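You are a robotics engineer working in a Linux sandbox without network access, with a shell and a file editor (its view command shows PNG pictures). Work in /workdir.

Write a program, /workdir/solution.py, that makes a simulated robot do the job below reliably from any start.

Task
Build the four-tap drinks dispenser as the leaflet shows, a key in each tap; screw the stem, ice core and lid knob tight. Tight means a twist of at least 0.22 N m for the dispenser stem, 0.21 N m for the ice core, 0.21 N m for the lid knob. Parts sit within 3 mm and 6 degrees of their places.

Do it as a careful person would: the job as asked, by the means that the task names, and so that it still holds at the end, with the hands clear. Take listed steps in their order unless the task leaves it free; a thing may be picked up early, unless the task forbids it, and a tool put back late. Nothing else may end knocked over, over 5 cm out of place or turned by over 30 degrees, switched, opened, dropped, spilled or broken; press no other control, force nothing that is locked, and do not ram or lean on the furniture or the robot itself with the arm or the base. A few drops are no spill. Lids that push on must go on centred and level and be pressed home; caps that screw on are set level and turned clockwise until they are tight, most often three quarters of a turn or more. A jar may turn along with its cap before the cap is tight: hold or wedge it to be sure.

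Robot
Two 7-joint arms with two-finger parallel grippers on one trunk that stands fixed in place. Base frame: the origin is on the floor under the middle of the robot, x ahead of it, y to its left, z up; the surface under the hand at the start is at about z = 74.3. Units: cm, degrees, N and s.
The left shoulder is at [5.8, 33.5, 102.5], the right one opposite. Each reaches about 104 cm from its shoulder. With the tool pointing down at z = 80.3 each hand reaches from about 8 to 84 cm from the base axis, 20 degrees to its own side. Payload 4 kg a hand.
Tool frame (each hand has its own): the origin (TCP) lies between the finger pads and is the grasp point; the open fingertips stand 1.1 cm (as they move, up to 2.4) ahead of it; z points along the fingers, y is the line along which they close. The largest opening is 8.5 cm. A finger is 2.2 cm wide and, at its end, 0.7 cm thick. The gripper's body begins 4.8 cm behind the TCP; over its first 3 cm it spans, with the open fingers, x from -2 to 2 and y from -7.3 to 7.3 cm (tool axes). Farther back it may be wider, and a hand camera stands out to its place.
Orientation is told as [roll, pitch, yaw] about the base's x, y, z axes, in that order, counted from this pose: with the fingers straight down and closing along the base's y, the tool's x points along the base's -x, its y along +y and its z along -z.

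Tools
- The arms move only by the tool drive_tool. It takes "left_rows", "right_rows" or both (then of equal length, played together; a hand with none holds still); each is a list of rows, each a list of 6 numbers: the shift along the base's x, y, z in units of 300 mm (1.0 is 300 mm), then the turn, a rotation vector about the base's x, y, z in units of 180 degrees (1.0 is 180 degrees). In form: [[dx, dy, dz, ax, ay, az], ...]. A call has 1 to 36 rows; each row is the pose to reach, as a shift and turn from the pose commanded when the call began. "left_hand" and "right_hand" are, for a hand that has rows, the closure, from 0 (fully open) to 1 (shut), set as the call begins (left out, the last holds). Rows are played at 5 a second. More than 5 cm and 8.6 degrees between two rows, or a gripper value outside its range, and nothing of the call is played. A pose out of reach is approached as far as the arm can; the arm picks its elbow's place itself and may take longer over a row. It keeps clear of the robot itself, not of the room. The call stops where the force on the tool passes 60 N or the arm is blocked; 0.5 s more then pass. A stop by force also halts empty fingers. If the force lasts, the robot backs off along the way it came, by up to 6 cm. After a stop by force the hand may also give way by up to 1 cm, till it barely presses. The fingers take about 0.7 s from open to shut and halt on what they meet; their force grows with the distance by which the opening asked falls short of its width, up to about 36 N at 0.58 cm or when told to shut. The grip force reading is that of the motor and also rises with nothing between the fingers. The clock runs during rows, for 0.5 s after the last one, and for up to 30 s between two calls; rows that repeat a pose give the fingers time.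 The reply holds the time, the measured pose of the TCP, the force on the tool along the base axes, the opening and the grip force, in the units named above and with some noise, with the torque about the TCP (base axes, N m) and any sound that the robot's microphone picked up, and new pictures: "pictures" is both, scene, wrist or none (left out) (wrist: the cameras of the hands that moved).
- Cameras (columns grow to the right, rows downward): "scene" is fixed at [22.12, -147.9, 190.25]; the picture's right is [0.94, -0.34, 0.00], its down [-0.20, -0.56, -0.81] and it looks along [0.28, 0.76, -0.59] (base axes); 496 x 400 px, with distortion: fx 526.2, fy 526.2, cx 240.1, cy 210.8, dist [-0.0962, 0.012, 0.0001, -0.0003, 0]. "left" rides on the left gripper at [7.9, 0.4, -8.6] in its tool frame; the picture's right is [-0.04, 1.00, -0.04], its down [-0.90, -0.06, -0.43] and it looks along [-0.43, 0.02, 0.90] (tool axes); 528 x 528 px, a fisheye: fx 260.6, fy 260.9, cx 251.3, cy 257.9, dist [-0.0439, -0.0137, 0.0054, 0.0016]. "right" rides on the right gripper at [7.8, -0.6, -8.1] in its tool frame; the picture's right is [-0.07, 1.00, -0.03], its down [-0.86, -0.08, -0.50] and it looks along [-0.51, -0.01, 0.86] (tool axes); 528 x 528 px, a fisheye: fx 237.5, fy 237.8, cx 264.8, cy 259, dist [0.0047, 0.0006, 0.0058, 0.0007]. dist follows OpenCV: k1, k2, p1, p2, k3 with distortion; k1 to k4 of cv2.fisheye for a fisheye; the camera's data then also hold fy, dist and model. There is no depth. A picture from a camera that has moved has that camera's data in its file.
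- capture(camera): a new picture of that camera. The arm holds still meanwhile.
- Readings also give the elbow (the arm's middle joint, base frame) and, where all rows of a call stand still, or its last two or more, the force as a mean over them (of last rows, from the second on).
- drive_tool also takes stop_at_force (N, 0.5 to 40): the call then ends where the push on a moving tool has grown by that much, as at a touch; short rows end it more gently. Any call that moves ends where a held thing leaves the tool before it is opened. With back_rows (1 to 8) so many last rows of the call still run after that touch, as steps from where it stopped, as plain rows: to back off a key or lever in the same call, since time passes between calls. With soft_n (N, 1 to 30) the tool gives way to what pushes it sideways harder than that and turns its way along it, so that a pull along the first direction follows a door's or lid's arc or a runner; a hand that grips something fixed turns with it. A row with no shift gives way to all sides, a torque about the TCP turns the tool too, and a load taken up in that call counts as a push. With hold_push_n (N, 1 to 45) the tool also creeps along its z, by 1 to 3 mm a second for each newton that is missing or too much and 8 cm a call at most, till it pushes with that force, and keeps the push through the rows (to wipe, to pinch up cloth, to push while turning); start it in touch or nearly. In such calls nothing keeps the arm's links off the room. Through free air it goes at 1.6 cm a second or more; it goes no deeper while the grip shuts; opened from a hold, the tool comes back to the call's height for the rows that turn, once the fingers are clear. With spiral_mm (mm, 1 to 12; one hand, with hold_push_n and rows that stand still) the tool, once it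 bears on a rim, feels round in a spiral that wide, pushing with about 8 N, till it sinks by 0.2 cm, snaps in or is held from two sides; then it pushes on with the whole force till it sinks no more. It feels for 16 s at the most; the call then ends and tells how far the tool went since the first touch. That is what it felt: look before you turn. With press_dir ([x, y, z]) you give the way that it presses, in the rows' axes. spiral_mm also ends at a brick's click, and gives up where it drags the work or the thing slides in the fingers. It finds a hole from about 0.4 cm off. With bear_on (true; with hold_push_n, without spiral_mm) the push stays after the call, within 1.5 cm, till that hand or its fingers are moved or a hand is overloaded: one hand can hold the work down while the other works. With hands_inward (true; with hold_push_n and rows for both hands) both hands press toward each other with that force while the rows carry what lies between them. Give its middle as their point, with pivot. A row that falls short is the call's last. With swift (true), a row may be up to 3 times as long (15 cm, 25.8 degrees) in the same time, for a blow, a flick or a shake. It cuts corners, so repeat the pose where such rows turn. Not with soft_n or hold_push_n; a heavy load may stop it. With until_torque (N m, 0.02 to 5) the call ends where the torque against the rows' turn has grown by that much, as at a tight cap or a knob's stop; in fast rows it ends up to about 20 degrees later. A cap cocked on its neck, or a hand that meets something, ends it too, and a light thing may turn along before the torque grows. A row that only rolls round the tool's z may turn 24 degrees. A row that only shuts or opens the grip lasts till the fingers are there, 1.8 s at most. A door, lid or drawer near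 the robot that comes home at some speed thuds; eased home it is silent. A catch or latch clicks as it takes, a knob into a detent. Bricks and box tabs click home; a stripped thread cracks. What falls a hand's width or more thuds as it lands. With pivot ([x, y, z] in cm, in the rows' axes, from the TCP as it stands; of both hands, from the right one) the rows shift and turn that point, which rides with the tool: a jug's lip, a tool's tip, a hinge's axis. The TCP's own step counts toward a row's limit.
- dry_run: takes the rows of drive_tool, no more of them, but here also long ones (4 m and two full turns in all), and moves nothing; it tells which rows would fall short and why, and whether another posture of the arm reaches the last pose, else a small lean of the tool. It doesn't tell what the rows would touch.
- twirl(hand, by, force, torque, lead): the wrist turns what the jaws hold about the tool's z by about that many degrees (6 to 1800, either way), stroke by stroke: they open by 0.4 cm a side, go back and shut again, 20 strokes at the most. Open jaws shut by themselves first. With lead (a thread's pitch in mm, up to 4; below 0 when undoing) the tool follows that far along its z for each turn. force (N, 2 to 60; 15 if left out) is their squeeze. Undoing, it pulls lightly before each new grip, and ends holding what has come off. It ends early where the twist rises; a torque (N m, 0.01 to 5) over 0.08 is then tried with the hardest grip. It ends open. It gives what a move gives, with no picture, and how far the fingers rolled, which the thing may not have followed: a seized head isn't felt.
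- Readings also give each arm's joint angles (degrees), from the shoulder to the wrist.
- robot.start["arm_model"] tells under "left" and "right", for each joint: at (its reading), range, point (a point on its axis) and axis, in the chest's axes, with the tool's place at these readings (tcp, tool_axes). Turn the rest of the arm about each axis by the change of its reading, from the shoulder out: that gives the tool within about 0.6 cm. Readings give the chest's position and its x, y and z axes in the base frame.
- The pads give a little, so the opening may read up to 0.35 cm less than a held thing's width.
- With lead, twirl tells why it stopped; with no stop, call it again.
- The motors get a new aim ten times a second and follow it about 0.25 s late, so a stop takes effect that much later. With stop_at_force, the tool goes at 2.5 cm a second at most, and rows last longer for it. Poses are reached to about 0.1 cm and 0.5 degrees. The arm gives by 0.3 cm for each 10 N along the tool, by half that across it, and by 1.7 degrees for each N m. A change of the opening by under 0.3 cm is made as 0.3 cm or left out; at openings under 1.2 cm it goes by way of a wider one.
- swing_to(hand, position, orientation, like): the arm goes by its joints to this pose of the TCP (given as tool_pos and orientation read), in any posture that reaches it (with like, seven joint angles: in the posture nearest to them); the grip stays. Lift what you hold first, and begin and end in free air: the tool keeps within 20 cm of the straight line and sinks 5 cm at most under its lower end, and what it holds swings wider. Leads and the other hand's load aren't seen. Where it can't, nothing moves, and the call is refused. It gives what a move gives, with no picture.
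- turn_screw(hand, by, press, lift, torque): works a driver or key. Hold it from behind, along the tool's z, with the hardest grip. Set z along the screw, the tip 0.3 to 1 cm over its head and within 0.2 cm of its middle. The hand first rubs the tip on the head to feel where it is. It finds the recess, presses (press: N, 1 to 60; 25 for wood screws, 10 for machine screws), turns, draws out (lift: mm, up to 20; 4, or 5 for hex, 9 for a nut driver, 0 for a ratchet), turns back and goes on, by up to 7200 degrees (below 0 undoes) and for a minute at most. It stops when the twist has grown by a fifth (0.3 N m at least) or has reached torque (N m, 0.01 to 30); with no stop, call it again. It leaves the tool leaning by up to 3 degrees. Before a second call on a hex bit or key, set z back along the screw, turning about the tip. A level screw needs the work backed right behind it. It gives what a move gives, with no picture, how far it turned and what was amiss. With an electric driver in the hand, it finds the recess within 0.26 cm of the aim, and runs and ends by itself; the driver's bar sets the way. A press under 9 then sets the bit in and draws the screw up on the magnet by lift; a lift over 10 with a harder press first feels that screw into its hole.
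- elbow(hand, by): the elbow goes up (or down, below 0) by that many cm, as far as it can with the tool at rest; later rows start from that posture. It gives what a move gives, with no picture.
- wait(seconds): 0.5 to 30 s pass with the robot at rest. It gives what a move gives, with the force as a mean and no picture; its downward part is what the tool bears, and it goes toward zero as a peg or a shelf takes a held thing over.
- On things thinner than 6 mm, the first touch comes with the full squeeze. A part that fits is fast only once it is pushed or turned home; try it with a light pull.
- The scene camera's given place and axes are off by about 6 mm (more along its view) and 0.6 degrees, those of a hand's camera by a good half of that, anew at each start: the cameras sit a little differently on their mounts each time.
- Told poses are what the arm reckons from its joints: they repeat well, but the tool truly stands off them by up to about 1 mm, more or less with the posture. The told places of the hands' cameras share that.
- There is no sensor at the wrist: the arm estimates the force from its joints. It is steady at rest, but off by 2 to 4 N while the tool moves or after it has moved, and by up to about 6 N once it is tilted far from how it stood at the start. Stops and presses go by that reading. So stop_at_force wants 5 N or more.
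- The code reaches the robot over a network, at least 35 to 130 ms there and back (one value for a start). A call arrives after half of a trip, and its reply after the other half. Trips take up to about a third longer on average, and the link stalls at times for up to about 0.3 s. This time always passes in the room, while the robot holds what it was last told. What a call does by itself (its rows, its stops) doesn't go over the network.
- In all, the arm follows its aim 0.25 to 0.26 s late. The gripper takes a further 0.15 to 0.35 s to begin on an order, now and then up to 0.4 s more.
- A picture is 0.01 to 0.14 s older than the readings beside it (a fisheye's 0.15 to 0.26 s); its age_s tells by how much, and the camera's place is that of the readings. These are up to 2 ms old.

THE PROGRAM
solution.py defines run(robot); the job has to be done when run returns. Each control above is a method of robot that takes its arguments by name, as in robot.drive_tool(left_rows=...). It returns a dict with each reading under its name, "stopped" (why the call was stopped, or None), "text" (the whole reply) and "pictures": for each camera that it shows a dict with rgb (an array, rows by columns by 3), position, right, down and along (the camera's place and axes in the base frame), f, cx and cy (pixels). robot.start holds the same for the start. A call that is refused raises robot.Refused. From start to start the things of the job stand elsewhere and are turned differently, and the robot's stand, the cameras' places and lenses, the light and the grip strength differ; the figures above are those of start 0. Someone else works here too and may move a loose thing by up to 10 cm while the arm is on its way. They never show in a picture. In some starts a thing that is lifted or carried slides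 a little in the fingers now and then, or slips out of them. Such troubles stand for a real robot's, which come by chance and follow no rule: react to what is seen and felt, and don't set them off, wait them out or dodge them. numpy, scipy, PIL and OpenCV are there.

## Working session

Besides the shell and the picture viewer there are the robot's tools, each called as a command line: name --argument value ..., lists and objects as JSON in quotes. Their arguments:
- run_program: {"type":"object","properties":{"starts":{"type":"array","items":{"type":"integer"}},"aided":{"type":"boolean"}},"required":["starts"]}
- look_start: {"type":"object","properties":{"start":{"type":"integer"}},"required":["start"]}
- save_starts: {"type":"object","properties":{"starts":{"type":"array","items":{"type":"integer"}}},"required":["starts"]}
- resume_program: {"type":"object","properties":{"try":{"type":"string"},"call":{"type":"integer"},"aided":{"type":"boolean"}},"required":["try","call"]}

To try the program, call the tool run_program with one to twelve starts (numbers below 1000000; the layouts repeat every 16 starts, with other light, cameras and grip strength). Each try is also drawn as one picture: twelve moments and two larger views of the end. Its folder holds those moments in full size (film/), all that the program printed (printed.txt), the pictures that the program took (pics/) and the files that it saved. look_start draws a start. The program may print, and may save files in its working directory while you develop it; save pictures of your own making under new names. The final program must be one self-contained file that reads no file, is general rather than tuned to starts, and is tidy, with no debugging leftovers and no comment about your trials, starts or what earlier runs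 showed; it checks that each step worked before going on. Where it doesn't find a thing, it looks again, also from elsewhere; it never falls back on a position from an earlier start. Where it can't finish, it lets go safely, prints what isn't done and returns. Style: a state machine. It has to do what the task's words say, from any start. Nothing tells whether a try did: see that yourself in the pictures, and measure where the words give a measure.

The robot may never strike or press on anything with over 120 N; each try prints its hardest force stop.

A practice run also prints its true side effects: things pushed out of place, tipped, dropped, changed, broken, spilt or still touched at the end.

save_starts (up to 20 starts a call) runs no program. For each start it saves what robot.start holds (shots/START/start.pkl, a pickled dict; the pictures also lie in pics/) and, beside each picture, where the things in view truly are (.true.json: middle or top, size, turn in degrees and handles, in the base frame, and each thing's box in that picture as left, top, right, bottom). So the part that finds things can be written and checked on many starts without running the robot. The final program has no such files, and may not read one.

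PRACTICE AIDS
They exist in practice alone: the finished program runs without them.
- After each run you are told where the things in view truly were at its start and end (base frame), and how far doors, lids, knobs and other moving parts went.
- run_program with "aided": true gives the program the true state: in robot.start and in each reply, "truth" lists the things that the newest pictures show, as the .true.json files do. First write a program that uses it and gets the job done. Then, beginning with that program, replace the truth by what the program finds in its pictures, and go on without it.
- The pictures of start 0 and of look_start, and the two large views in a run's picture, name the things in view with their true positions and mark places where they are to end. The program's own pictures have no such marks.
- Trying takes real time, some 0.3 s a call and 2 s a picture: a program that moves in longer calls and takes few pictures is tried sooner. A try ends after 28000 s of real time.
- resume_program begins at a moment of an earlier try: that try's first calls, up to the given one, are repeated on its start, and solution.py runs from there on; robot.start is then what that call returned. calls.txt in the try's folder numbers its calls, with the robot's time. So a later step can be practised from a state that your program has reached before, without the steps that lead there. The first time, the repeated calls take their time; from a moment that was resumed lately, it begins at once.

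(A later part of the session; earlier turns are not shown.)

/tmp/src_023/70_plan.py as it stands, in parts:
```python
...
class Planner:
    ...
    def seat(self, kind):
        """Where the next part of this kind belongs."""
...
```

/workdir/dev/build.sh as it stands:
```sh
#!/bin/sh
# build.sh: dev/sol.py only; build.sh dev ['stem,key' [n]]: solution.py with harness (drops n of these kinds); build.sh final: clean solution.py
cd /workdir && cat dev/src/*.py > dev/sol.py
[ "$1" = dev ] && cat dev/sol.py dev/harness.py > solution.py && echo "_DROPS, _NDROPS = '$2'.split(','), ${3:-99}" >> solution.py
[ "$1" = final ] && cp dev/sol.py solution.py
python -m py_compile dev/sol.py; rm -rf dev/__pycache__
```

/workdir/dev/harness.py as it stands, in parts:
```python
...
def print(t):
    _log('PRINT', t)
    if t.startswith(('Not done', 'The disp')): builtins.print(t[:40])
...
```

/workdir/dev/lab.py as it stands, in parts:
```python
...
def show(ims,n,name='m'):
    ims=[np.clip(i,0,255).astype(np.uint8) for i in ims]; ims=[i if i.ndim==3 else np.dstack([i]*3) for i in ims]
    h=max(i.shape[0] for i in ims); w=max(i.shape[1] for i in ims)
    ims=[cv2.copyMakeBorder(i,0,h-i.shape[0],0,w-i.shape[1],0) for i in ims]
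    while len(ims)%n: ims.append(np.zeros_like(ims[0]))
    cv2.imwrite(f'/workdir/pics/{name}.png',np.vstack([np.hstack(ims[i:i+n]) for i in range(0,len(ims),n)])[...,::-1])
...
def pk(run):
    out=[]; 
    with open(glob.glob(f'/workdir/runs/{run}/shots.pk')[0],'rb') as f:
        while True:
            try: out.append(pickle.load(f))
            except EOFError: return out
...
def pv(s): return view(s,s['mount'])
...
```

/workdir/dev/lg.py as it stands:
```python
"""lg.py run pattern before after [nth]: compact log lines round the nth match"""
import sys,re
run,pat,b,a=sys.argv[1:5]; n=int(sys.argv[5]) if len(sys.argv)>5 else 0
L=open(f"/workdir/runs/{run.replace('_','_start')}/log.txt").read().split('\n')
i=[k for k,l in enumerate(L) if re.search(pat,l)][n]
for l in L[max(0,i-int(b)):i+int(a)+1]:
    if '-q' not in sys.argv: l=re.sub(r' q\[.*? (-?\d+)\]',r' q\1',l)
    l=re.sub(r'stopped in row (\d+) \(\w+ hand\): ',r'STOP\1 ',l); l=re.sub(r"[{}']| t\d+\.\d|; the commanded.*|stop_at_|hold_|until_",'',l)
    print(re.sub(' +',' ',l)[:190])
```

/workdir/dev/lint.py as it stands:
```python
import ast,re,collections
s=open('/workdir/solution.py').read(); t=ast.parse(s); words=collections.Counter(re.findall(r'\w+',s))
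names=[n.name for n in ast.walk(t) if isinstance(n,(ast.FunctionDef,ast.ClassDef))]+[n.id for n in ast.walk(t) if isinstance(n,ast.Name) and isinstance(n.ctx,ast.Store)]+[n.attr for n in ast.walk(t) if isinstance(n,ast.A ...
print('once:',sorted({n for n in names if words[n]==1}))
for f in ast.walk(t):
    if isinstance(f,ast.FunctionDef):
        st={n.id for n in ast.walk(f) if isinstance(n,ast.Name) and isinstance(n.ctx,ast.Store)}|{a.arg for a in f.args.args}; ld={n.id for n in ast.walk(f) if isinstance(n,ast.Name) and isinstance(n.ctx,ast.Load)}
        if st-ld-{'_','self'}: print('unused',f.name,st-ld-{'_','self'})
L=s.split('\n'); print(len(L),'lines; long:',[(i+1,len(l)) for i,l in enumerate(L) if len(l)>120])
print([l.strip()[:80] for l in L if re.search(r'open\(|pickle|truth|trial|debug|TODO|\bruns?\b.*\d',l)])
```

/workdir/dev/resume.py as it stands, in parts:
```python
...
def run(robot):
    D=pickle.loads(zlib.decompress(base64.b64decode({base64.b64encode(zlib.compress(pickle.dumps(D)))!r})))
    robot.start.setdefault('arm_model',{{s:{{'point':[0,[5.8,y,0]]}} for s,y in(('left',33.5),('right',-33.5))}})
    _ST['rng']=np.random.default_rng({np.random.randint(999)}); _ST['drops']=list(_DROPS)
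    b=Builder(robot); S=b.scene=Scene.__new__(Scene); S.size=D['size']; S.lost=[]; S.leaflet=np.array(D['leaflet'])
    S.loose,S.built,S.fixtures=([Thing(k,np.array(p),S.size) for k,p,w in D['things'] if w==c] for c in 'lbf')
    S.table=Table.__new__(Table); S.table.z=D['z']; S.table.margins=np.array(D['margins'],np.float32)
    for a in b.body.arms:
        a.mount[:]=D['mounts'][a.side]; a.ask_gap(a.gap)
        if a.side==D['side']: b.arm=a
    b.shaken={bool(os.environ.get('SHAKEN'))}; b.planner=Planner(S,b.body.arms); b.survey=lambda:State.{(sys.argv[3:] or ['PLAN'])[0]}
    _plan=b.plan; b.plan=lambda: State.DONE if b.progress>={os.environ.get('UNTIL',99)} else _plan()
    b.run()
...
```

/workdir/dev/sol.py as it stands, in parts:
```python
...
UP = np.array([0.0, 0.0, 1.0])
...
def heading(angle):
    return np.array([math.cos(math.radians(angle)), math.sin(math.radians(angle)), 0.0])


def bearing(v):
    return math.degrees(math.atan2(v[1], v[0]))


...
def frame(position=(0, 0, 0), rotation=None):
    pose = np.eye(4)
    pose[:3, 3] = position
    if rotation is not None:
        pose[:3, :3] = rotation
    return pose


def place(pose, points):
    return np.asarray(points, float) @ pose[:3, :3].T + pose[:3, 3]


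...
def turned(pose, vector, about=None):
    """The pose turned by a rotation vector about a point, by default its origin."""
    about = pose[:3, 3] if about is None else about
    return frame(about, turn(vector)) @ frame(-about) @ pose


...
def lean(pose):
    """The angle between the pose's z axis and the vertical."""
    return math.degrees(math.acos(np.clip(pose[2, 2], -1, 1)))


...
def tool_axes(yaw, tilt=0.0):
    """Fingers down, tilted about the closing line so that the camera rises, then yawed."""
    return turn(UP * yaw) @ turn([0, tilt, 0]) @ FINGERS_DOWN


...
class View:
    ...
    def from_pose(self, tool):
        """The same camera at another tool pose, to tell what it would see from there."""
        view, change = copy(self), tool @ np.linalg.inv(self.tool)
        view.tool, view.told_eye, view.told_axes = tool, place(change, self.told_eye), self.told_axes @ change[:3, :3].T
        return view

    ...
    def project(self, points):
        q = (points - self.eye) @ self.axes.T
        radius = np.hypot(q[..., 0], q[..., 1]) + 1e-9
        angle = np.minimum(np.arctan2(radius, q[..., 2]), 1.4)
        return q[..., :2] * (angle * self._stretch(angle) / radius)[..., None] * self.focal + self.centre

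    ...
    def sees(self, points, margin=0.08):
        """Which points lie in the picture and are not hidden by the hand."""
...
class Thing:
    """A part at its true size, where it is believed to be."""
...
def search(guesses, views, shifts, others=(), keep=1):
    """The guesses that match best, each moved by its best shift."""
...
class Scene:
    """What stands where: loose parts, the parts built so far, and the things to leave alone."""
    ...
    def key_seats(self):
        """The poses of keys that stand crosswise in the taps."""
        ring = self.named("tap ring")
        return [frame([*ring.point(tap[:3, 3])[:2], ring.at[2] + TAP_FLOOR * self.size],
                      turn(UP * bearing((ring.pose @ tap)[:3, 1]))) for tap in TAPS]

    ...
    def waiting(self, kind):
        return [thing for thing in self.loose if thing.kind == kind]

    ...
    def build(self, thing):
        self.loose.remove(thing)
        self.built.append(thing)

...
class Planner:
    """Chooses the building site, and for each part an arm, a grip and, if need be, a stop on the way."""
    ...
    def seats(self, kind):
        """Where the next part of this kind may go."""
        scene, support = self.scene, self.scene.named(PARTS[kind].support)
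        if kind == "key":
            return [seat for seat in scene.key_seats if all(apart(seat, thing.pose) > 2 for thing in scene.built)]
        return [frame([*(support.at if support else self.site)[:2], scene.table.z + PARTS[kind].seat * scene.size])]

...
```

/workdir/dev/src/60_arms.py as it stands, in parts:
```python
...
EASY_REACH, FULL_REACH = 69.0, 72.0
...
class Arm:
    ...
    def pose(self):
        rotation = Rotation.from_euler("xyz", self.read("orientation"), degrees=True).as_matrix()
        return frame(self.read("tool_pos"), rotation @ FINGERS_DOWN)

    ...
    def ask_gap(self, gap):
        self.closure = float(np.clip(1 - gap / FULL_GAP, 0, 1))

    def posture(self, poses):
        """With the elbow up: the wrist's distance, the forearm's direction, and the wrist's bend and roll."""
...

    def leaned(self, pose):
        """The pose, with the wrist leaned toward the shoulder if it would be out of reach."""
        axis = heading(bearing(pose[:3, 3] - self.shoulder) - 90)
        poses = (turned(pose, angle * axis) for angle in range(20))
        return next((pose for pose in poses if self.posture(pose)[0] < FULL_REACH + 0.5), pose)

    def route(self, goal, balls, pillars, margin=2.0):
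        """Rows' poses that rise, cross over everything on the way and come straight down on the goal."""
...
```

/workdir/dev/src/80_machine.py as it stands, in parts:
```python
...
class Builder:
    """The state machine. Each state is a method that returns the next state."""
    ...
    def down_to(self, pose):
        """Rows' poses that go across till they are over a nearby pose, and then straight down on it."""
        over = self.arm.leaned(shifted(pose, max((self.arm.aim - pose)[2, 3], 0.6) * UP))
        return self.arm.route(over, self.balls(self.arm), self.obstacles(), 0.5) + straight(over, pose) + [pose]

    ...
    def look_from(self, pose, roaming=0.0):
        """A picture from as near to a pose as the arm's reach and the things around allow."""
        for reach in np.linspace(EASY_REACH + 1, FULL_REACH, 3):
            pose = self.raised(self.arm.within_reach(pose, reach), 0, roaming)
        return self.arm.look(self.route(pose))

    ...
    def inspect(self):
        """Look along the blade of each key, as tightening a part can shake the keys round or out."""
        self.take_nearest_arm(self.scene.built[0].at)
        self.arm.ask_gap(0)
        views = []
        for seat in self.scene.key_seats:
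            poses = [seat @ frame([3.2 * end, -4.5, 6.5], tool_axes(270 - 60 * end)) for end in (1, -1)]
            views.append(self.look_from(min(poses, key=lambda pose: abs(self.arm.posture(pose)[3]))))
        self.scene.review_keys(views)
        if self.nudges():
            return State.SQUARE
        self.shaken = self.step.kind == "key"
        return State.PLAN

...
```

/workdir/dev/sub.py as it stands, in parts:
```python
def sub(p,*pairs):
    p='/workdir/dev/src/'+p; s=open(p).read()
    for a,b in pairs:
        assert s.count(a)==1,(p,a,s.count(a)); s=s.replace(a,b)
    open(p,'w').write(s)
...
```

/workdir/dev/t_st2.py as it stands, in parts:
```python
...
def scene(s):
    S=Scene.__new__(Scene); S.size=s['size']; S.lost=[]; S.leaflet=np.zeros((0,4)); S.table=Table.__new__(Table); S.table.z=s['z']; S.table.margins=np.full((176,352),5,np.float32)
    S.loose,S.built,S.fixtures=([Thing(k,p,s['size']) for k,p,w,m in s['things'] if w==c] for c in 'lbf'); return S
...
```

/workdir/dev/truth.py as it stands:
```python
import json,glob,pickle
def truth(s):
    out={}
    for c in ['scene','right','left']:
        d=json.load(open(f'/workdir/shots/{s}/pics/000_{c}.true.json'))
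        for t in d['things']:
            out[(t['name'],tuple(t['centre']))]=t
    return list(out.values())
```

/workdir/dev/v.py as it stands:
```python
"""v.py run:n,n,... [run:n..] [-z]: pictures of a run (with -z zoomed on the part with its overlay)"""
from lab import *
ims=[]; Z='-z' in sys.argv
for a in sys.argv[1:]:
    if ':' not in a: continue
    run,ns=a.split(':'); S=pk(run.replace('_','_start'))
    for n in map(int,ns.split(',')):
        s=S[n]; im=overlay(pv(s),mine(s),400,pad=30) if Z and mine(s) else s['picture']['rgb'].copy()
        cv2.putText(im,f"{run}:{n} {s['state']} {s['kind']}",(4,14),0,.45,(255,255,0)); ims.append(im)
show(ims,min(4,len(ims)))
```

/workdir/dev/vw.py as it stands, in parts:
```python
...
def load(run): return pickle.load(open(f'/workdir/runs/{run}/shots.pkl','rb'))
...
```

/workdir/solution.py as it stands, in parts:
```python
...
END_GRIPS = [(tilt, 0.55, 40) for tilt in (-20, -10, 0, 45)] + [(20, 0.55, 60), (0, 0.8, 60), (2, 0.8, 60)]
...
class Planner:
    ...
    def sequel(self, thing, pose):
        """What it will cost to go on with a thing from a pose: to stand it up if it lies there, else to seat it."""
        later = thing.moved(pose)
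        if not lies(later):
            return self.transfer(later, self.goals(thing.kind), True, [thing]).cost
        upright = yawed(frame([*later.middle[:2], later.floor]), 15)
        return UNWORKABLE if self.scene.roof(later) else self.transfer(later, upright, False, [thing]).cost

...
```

```bash
cd /workdir/dev; grep -E 'PLAN|FOUND|PRINT|KEYS' ../runs/069_start105/log.txt | cut -c1-130 | head -30; python lg.py 069_105 'PLAN key.*seat' 0 22 0
```

```text
 KEYS v[0, 1, 2, 3] ring -1.4 73:-5.6/-6 163:11.8/13 -107:-7.3/-8
 KEYS v[4, 5, 6, 7] ring -1.1 73:-1.0/-2 163:-0.6/-1 -107:1.5/-1
 FOUND v[8, 9, 10] key m0.52 lean 104 rise 0.0 err[-0.04 -0.   -0.12] tilt 103
 FIND -> PLAN cpu 9
PLAN key right [ 63.38 -42.7   75.62] -> spot [ 50.95 -69.39  75.62] tilt 94 cost 5.7
PLAN key right [ 50.97 -69.42  75.62] -> spot [ 57.   -70.    74.39] tilt 64 cost 49.1
PLAN key right [ 56.88 -70.02  74.39] -> seat [ 71.76 -31.02  86.34] tilt 0 cost 45.2
PRINT key, lower: it caught on the way down
 KEYS v[27, 28, 29, 30] ring -0.4 -16:-0.2/-1 74:-2.2/-2 164:-2.3/-1 -106:1.2/-1
PLAN strainer right [ 55.77 -57.35  74.39] -> seat [ 65.06 -29.11  89.14] tilt 0 cost 0.4
PLAN lid right [ 76.64 -46.    74.39] -> seat [ 64.97 -28.94  96.44] tilt 20 cost 0.2
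PRINT lid, lower: it caught on the way down
PLAN knob right [ 50.67 -25.98  74.39] -> seat [ 64.97 -28.83 100.32] tilt 0 cost 6.3
 KEYS v[47, 48, 49, 50] ring -0.5 -19:8.5/0 71:0.5/-1 161:-0.9/-1 -109:0.6/-1
 KEYS v[51, 52, 53, 54] ring -0.3 -19:-1.2/-2 71:-0.5/-1 161:-2.0/-1 -109:1.0/-1
PRINT The dispenser is built.
PLAN key right [ 56.88 -70.02 74.39] -> seat [ 71.76 -31.02 86.34] tilt 0 cost 45.2
 c45 r 14 [57.4 -70.03 83.08] [0.0 -0.2 179.8] F[0.8 -1.1 -0.5] T[0.03 0.15 0.06] g6.57/0.2 q49 
 fit v[21] key m0.58 d[-0.04 0.04 0. ] err[-0.05 0.02 -0.06] tilt 0
 c46 r 4 [57.35 -69.99 83.03] [0.0 -0.1 179.8] F[0.8 -0.4 -0.5] T[0.09 0.01 0.1] g4.35/0.1 q49 
 c47 r 3 force: 12 [57.4 -69.92 78.96] [0.0 -0.2 -179.7] F[-1.5 -0.2 1.0] T[0.17 -0.26 0.26] g4.35/0.0 q50 
 c48 r 6 [57.4 -69.96 78.98] [0.0 -0.1 -179.7] F[-1.4 -0.2 1.4] T[0.18 -0.27 0.27] g2.55/39.2 q50 
 c49 r 4 [57.4 -69.93 82.52] [0.0 -0.1 -179.7] F[-0.9 -1.1 -0.9] T[0.01 -0.34 -0.03] g2.55/38.4 q50 
 hold v23 key m0.58 err[-0.1 0.07 -0.12] tilt 0
 c50 r 19 [64.84 -29.69 107.24] [0.0 0.1 163.2] F[-0.7 -0.6 -0.3] T[0.02 -0.1 -0.04] g2.55/38.6 q-10 
 hold v24 key m0.34 err[-0.12 0.09 -0.1 ] tilt 0
 fit v[24] tap ring m0.38 d[ 0.1 -0.13 0. ] err[ 0.06 -0.06 -0.07] tilt 0
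 c51 r 13 [72.46 -31.32 93.62] [-0.1 0.2 163.6] F[-1.6 0.0 -0.6] T[-0.03 -0.21 0.05] g2.55/38.9 q-8 
 c52 r 17 force: 6 [72.41 -31.19 92.66] [-0.2 0.1 163.6] F[-1.2 0.7 -0.9] T[-0.08 -0.18 -0.02] g2.55/38.5 q-8 STOP9 the force on the tool changed by as much as was asked
!! lower key: Setback(it caught on the way down)
PRINT key, lower: it caught on the way down
 c53 r 3 [72.42 -31.19 95.85] [-0.1 0.2 163.6] F[-1.2 0.4 -1.2] T[-0.07 -0.44 -0.04] g2.55/38.8 q-9 
 RECOVER -> AIM cpu 0
 c54 r 14 [64.91 -29.83 107.29] [0.1 -0.1 163.7] F[-0.8 0.4 0.2] T[-0.1 -0.35 -0.02] g2.55/39.2 q-10 
 hold v25 key m0.31 err[-0.16 0.04 -0.15] tilt 0
 fit v[25] tap ring m0.37 d[ 0. 0.1 -0. ] err[ 0.07 0.03 -0.07] tilt 0
 c55 r 13 [72.39 -31.13 93.67] [0.1 -0.2 163.6] F[0.3 -0.2 0.8] T[-0.1 -0.14 0.0] g2.55/39.0 q-8 
 c56 r 17 force: 6 [72.3 -31.08 90.91] [0.1 -0.2 163.6] F[-1.3 -0.6 1.3] T[0.05 -0.16 0.08] g2.55/38.8 q-8 STOP17 the force on the tool changed by as much as was asked
 c57 r 4 [72.31 -31.07 90.92] [0.1 -0.2 163.6] F[-1.1 -0.6 0.8] T[0.09 -0.17 0.07] g3.75/0.2 q-8 
```

```bash
cd /workdir/dev; python - <<'E'
from lab import *
import re
R=[]
for d in sorted(glob.glob('/workdir/runs/0[56][0-9]_*')):
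    run=os.path.basename(d)
    if not os.path.exists(d+'/log.txt') or run[:3]=='068': continue
    L=[l for l in open(d+'/log.txt') if l.startswith(' KEYS')]
    if not L: continue
    P=pk(run)
    for l in L:
        vs=eval(re.search(r'v(\[.*?\])',l).group(1)); ring=[p for k,p,w,m in P[vs[0]]['things'] if k=='tap ring'][0]
        for b,e,t in re.findall(r'(-?\d+):(-?[\d.]+)/(-?\d+)',l):
            tap=ring[:3,3]+6.9*heading(float(b))+4*UP
            dist=min(np.linalg.norm(np.array(P[v]['picture']['position'])-tap) for v in vs)
            R.append((dist,float(e)-float(t),run,vs,b))
    if hasattr(pk,'cache_clear'): pk.cache_clear()
A=np.array([r[:2] for r in R])
for lo,hi in((0,13.5),(13.5,16),(16,19),(19,40)):
    m=(A[:,0]>=lo)&(A[:,0]<hi); print(lo,hi,m.sum(),np.abs(A[m,1]).mean().round(1) if m.any() else '',(np.abs(A[m,1])>3).sum())
for r in R:
    if abs(r[1])>3: print('%.0f %.0f'%r[:2],*r[2:])
E
```

```text
0 13.5 0  0
13.5 16 235 1.6 25
16 19 97 1.6 12
19 40 0  0
16 -5 050_start65 [0, 1, 2, 3] 57
15 3 050_start65 [39, 40, 41, 42] -33
16 -4 051_start64 [170, 171, 172, 173] 149
14 -7 051_start66 [83, 84, 85, 86] -26
17 4 051_start66 [83, 84, 85, 86] -116
16 -3 051_start68 [92, 93, 94, 95] 108
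16 3 051_start68 [107, 108, 109, 110] 108
14 -4 051_start70 [85, 86, 87, 88] 10
15 10 051_start70 [89, 90, 91, 92] 10
15 7 051_start70 [93, 94, 95, 96] 10
15 5 051_start70 [100, 101, 102, 103] 104
14 12 051_start73 [99, 100, 101, 102] -37
16 4 051_start77 [129, 130, 131, 132] 140
16 4 051_start77 [129, 130, 131, 132] -40
15 -3 051_start77 [133, 134, 135, 136] 50
16 3 051_start77 [133, 134, 135, 136] 140
15 -3 051_start77 [140, 141, 142, 143] 50
17 -3 055_start82 [84, 85, 86, 87] -110
15 -4 055_start82 [107, 108, 109, 110] 70
16 -5 055_start83 [94, 95, 96, 97] 168
15 -4 055_start85 [92, 93, 94, 95] 83
17 6 055_start85 [92, 93, 94, 95] -97
16 -4 055_start87 [94, 95, 96, 97] -167
16 -4 055_start87 [98, 99, 100, 101] -168
16 -5 055_start87 [117, 118, 119, 120] -168
17 3 055_start88 [107, 108, 109, 110] -155
14 4 055_start89 [94, 95, 96, 97] -3
15 6 055_start89 [121, 122, 123, 124] -5
14 8 055_start90 [107, 108, 109, 110] -5
16 -4 055_start90 [107, 108, 109, 110] 175
16 -4 055_start90 [111, 112, 113, 114] 175
14 4 061_start92 [91, 92, 93, 94] -21
15 -4 061_start93 [85, 86, 87, 88] 56
15 13 066_start105 [109, 110, 111, 112] -10
16 -3 066_start105 [109, 110, 111, 112] 80
15 5 066_start105 [113, 114, 115, 116] -10
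15 8 069_start105 [47, 48, 49, 50] -19
```

```bash
cd /workdir/dev; python - <<'E'
from lab import *
ims=[]
for run,n in (('066_start105',109),('066_start105',113),('069_start105',47),('055_start90',107),('055_start89',121),('051_start70',89),('055_start82',107),('055_start83',94)):
    P=pk(run); ring=[p for k,p,w,m in P[n]['things'] if k=='tap ring'][0]
    keys=[p for k,p,w,m in P[n]['things'] if k=='key']; 
    S=Scene.__new__(Scene); S.size=P[n]['size']; S.built=[Thing('tap ring',ring,S.size)]; S.loose=S.fixtures=[]
    i=int(np.argmax([s[0,3] for s in S.key_seats])); s=P[n+i]; V=pv(s); seat=S.key_seats[i]
    im=s['picture']['rgb'].copy(); p=V.project(seat[:3,3][None]+3.5*UP)[0]; cv2.circle(im,tuple(int(x) for x in p),26,(255,0,0),1)
    print(run,n+i,(np.linalg.inv(seat)@s['tool'])[:3,3].round(1),(np.linalg.inv(seat)@np.r_[V.eye,1])[:3].round(1))
    ims.append(cv2.resize(im,(440,440),interpolation=cv2.INTER_AREA))
show(ims,4)
E
```

```text
066_start105 109 [ 1.5  3.8 20.3] [ 8.3  8.  29. ]
066_start105 113 [ 1.6  1.9 15.7] [ 8.4  6.1 24.4]
069_start105 47 [ 0.3  3.3 20.3] [ 7.1  7.4 29.2]
055_start90 107 [ 0.7  2.5 19.3] [ 7.9  6.3 27.3]
055_start89 121 [ 1.9  3.7 20.3] [ 8.9  7.5 28.6]
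051_start70 89 [ 3.3 -0.1  9.6] [ 9.5  3.4 17.6]
055_start82 107 [ 0.5  1.6 18.6] [ 7.1  5.6 27.4]
055_start83 94 [ 1.2  0.5 13.4] [ 8.4  4.1 21.9]
```

View /workdir/pics/m.png

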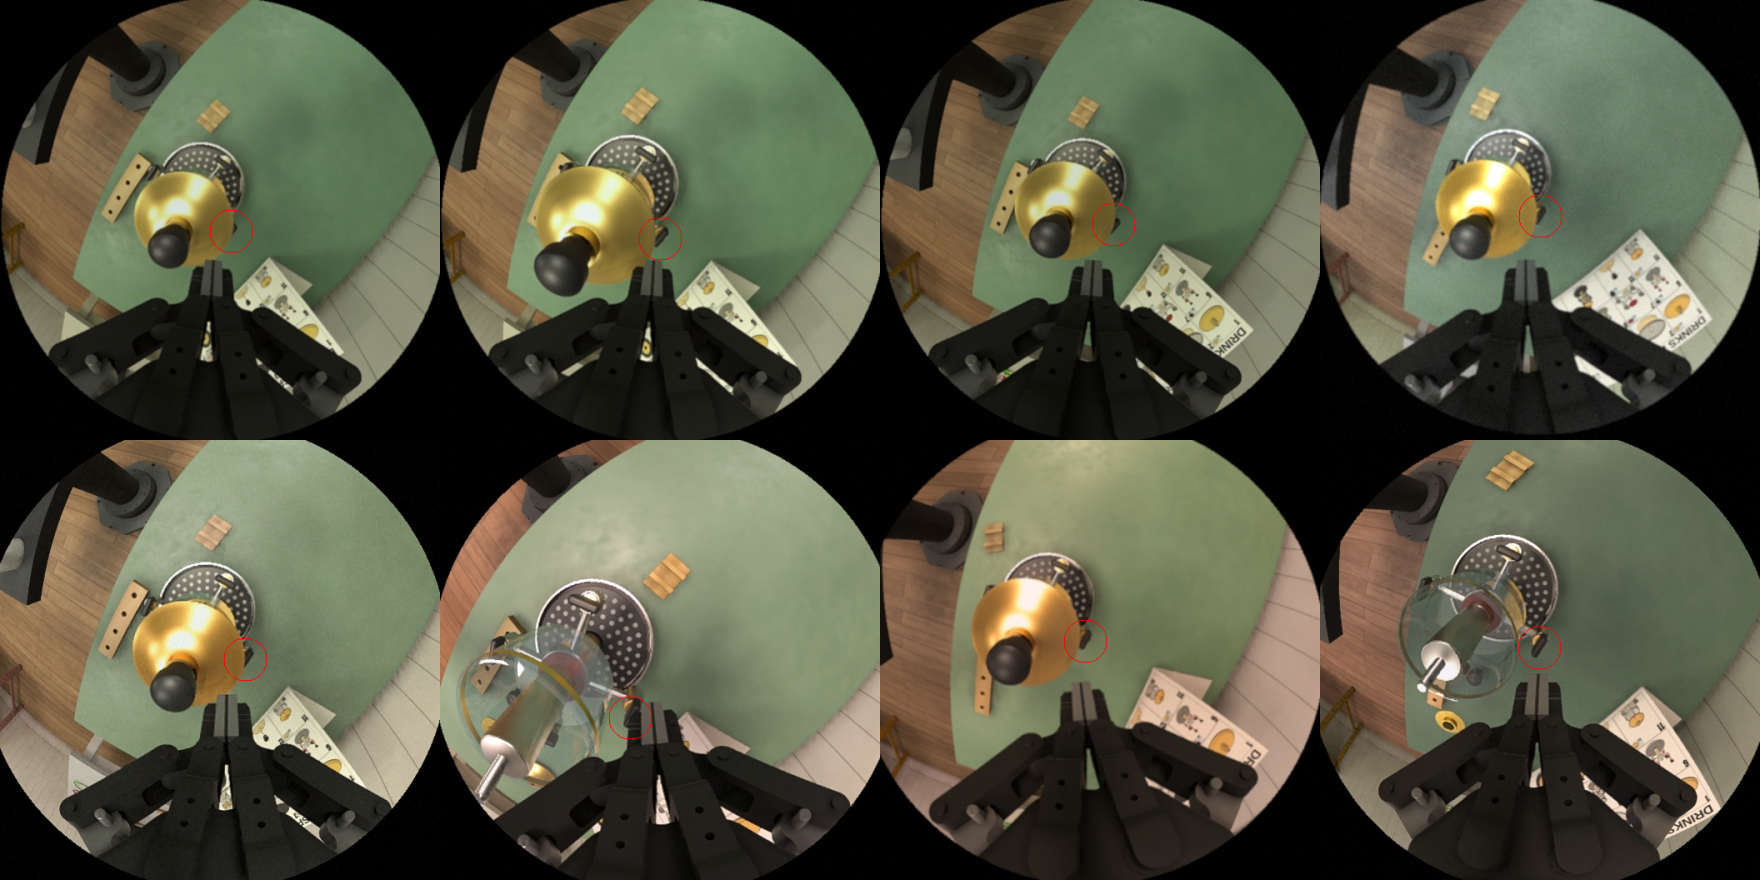

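```bash
cd /workdir/dev; python - <<'E'
from sub import *
sub('60_arms.py',('''    def leaned(self, pose):
        """The pose, with the wrist leaned toward the shoulder if it would be out of reach."""
        axis = heading(bearing(pose[:3, 3] - self.shoulder) - 90)
        poses = (turned(pose, angle * axis) for angle in range(20))
        return next((pose for pose in poses if self.posture(pose)[0] < FULL_REACH + 0.5), pose)
''','''    def leaned(self, pose, reach, about=None):
        """The pose, leaned about a point toward the shoulder if the wrist would be farther off than this."""
        axis = heading(bearing(pose[:3, 3] - self.shoulder) - 90)
        poses = [turned(pose, angle * axis, about) for angle in range(26)]
        return next((pose for pose in poses if self.posture(pose)[0] < reach), poses[-1])
'''))
sub('80_machine.py',('''0.6) * UP))
        return self.arm.route(over''','''0.6) * UP), FULL_REACH + 0.5)
        return self.arm.route(over'''),
('''        self.arm.ask_gap(0)
        views = []
        for seat in self.scene.key_seats:
''','''        arm, views = self.arm, []
        arm.ask_gap(0)
        for seat in self.scene.key_seats:
'''),('''            views.append(self.look_from(min(poses, key=lambda pose: abs(self.arm.posture(pose)[3]))))
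''','''            pose = min(poses, key=lambda pose: abs(arm.posture(pose)[3]))
            views.append(self.look_from(arm.leaned(pose, EASY_REACH + 1, arm.last_view.from_pose(pose).eye)))
'''))
E
./build.sh; sed -i "s/        if a.side==D\['side'\]: b.arm=a/        if a.side==D['side']: b.arm=a\n        b.body.reply=dict(b.body.reply,pictures=robot.capture(camera=a.side)['pictures']); _view(a)/" resume.py; python - <<'E'
from lab import *
D=pickle.load(open('insp.pkl','rb')); V=pv(pk('066_start105')[109])
for lay,(run,n,S) in sorted(D.items()):
    b=Builder(FakeRobot); b.scene=S; Pl=Planner(S,b.body.arms); c=S.built[0].at
    for k in ('strainer','lid','knob'): t=S.waiting(k)[0]; t.pose=Pl.seats(k)[0]; S.build(t)
    arm=b.arm=min(b.body.arms,key=lambda a:np.linalg.norm(c-a.shoulder)); arm.look=lambda p:p; b.route=lambda p:p; out=[]
    for seat in S.key_seats:
        poses=[seat@frame([3.2*e,-4.5,6.5],tool_axes(270-60*e)) for e in (1,-1)]; p=min(poses,key=lambda p:abs(arm.posture(p)[3])); eye=V.from_pose(p).eye
        q=b.look_from(arm.leaned(p,70,eye)); o=b.look_from(p)
        out.append('%.0f>%.0f(l%.0f s%d)'%(np.linalg.norm(V.from_pose(o).eye-eye),np.linalg.norm(V.from_pose(q).eye-eye),180-lean(q),V.from_pose(q).sees(place(seat,np.array([[1.5,0,3.6],[-1.5,0,3.6],[0,-1,3.6]]))).all()))
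    print(lay,*out)
E
```

```text
0 8>2(l5 s1) 2>2(l0 s1) 2>2(l0 s1) 2>2(l0 s1)
1 8>3(l6 s1) 3>3(l0 s1) 3>3(l0 s1) 10>3(l9 s1)
2 15>2(l14 s1) 6>2(l3 s1) 2>2(l0 s1) 2>2(l0 s1)
3 14>1(l12 s1) 2>2(l0 s1) 2>2(l0 s1) 2>2(l0 s1)
4 3>3(l0 s1) 3>3(l0 s1) 2>2(l0 s1) 12>12(l1 s1)
5 14>3(l13 s1) 8>3(l7 s1) 2>2(l0 s1) 2>2(l0 s1)
6 14>1(l12 s1) 2>2(l0 s1) 2>2(l0 s1) 2>2(l0 s1)
7 9>3(l8 s1) 2>2(l0 s1) 2>2(l0 s1) 8>3(l7 s1)
8 2>2(l0 s1) 2>2(l0 s1) 15>2(l13 s1) 7>3(l5 s1)
9 15>2(l13 s1) 3>3(l0 s1) 3>3(l0 s1) 2>2(l0 s1)
10 14>2(l13 s1) 2>2(l0 s1) 2>2(l0 s1) 2>2(l0 s1)
11 9>3(l9 s1) 2>2(l0 s1) 2>2(l0 s1) 9>3(l11 s1)
12 2>2(l0 s1) 2>2(l0 s1) 2>2(l0 s1) 2>2(l0 s1)
13 8>3(l7 s1) 3>3(l0 s1) 3>3(l0 s1) 14>3(l12 s1)
14 15>0(l16 s1) 6>3(l4 s1) 2>2(l0 s1) 2>2(l0 s1)
15 14>2(l11 s1) 2>2(l0 s1) 2>2(l0 s1) 2>2(l0 s1)
```

```bash
cd /workdir/dev; sed -i 's/arm.leaned(pose, EASY_REACH + 1, /arm.leaned(pose, EASY_REACH, /' src/80_machine.py; SHAKEN=1 python resume.py 066_105 109 INSPECT
```

```text
resume from call 302 inspect None
302 873.5 s drive_tool
   c302 t873.5 r 35  [68.4 -28.11 106.59] [0.2 0.1 -66.7] F[
```

resume_program --try "066_start105" --call 314 --aided true

```text
start 105: the program ran to its end; ended at 990 s after 7 calls; force stops 0; side effects: none; picture: runs/070_start105/film.png
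truly, at the start (base frame, cm): dispenser foot middle [74.4, -22.0, 77.3], turned -91.0 degrees; drip pan middle [82.2, 2.7, 75.2], turned -69.0 degrees; drip grid middle [71.3, -60.8, 75.6], turned -101.0 degrees; tap ring middle [67.9, 13.9, 76.3], turned -52.0 degrees; tap key middle [51.1, -31.7, 76.7], turned 82.0 degrees; tap key middle [50.2, -36.1, 76.7], turned 3.0 degrees; tap key middle [49.2, -40.5, 76.7], turned -153.0 degrees; tap key middle [48.3, -44.8, 76.7], turned 175.0 degrees; rubber seal middle [60.2, -15.6, 75.8], turned 65.0 degrees; glass globe middle [84.9, 23.0, 78.7], turned -84.0 degrees; strainer ring middle [55.7, -57.4, 75.2], turned -145.0 degrees; dispenser lid middle [68.8, -40.9, 76.4], turned -108.0 degrees; dispenser stem middle [65.3, -1.1, 80.4], turned -108.0 degrees; ice core middle [55.1, -48.7, 80.6], turned -94.0 degrees; lid knob middle [50.7, -26.0, 76.0], turned -57.0 degrees; key block middle [49.7, -38.3, 75.3], turned -102.0 degrees
truly, at the end (base frame, cm): dispenser foot middle [65.0, -29.1, 77.3], turned -76.0 degrees; drip pan middle [65.0, -29.0, 76.8], turned -98.0 degrees; drip grid middle [65.0, -29.1, 77.5], turned -75.0 degrees; tap ring middle [65.0, -29.1, 86.3], turned -100.0 degrees; tap key middle [71.9, -30.3, 88.3], turned 79.0 degrees; tap key middle [63.8, -36.1, 88.3], turned -11.0 degrees; tap key middle [58.0, -27.9, 88.3], turned -99.0 degrees; tap key middle [66.2, -22.2, 88.3], turned 173.0 degrees; glass globe middle [65.0, -29.1, 92.9], turned -123.0 degrees; strainer ring middle [64.9, -29.0, 90.0], turned -127.0 degrees; dispenser lid middle [65.1, -29.0, 98.4], turned -100.0 degrees; dispenser stem middle [65.0, -29.1, 84.7], turned 101.0 degrees; ice core middle [65.0, -29.1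, 95.3], turned 115.0 degrees; lid knob middle [65.0, -29.1, 101.9], turned 41.0 degrees; key block middle [49.7, -38.3, 75.3], turned -102.0 degrees
The dispenser is built.
```

```bash
cd /workdir/dev; python lg.py 070_105 ' c1 ' 0 6 0; python v.py 070_105:0,1,2,3
```

```text
 c1 r 27 [79.0 -27.28 93.84] [14.2 -4.6 -67.2] F[-0.8 -1.6 0.3] T[0.05 -0.2 0.12] g0.0/29.0 q95 
 c2 r 28 [69.64 -18.03 92.75] [-0.9 0.8 143.5] F[-1.0 -1.3 0.3] T[0.23 -0.21 0.11] g0.0/28.2 q-56 
 c3 r 20 [53.79 -24.67 92.84] [0.0 0.1 -126.8] F[-0.4 -1.0 0.9] T[-0.04 -0.11 0.04] g0.0/29.0 q21 
 c4 r 15 [66.73 -41.16 92.8] [-0.2 -0.2 -156.4] F[-0.7 -0.3 1.0] T[-0.05 -0.12 -0.11] g0.0/28.9 q17 
 KEYS v[0, 1, 2, 3] ring 1.3 -9:-1.0/-1 81:1.0/3 171:0.3/1 -99:-0.7/-1
PRINT The dispenser is built.
 c5 r 16 [37.99 -65.04 108.03] [0.0 4.9 140.2] F[0.0 0.4 0.0] T[0.01 -0.1 0.04] g0.0/28.4 q0 
```

View /workdir/pics/m.png

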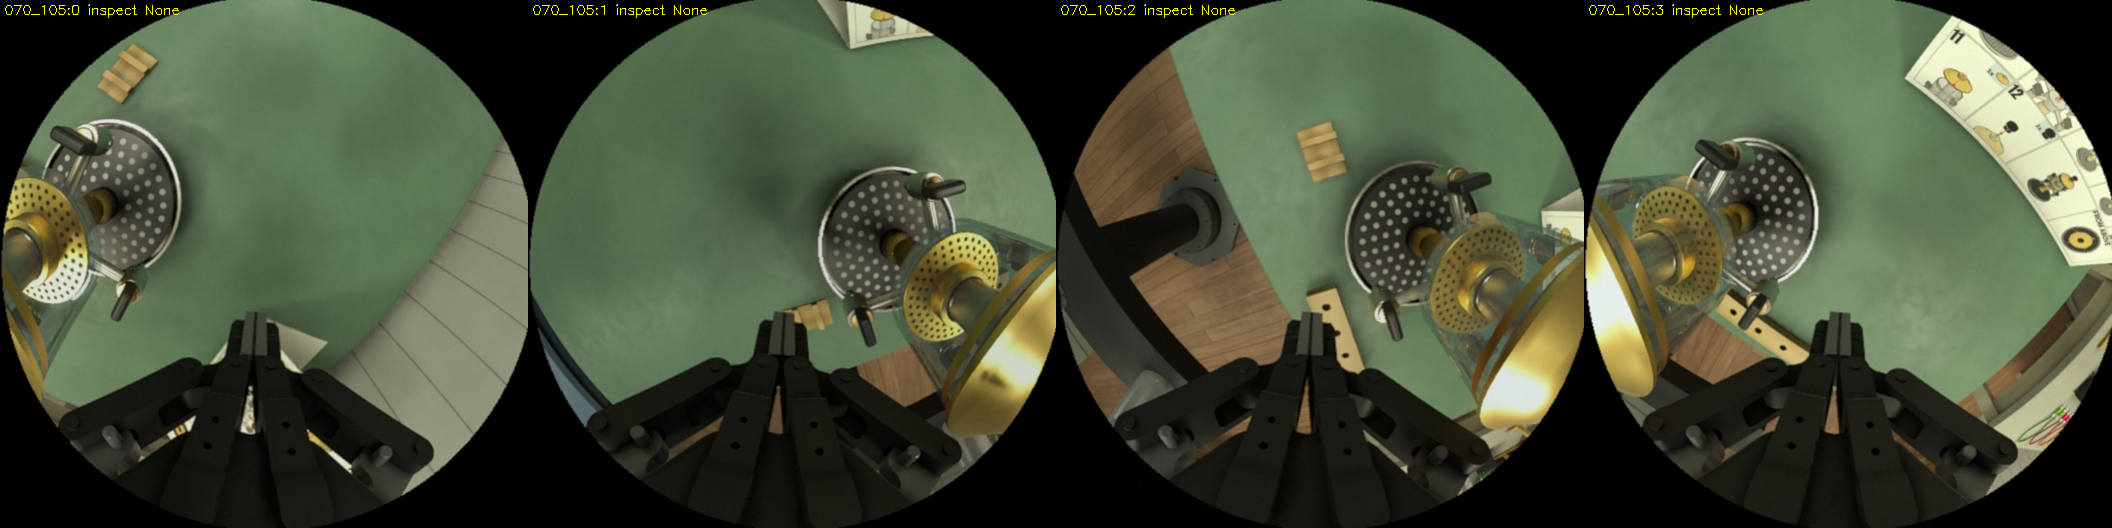

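```bash
cd /workdir/dev; ./build.sh final; python lint.py; rm -rf src_071; cp -r src src_071; cp ../solution.py final_071.py
```

```text
once: ['__missing__', 'approach', 'finish', 'inspect', 'plan', 'recover', 'survey']
2372 lines; long: []
[]
```

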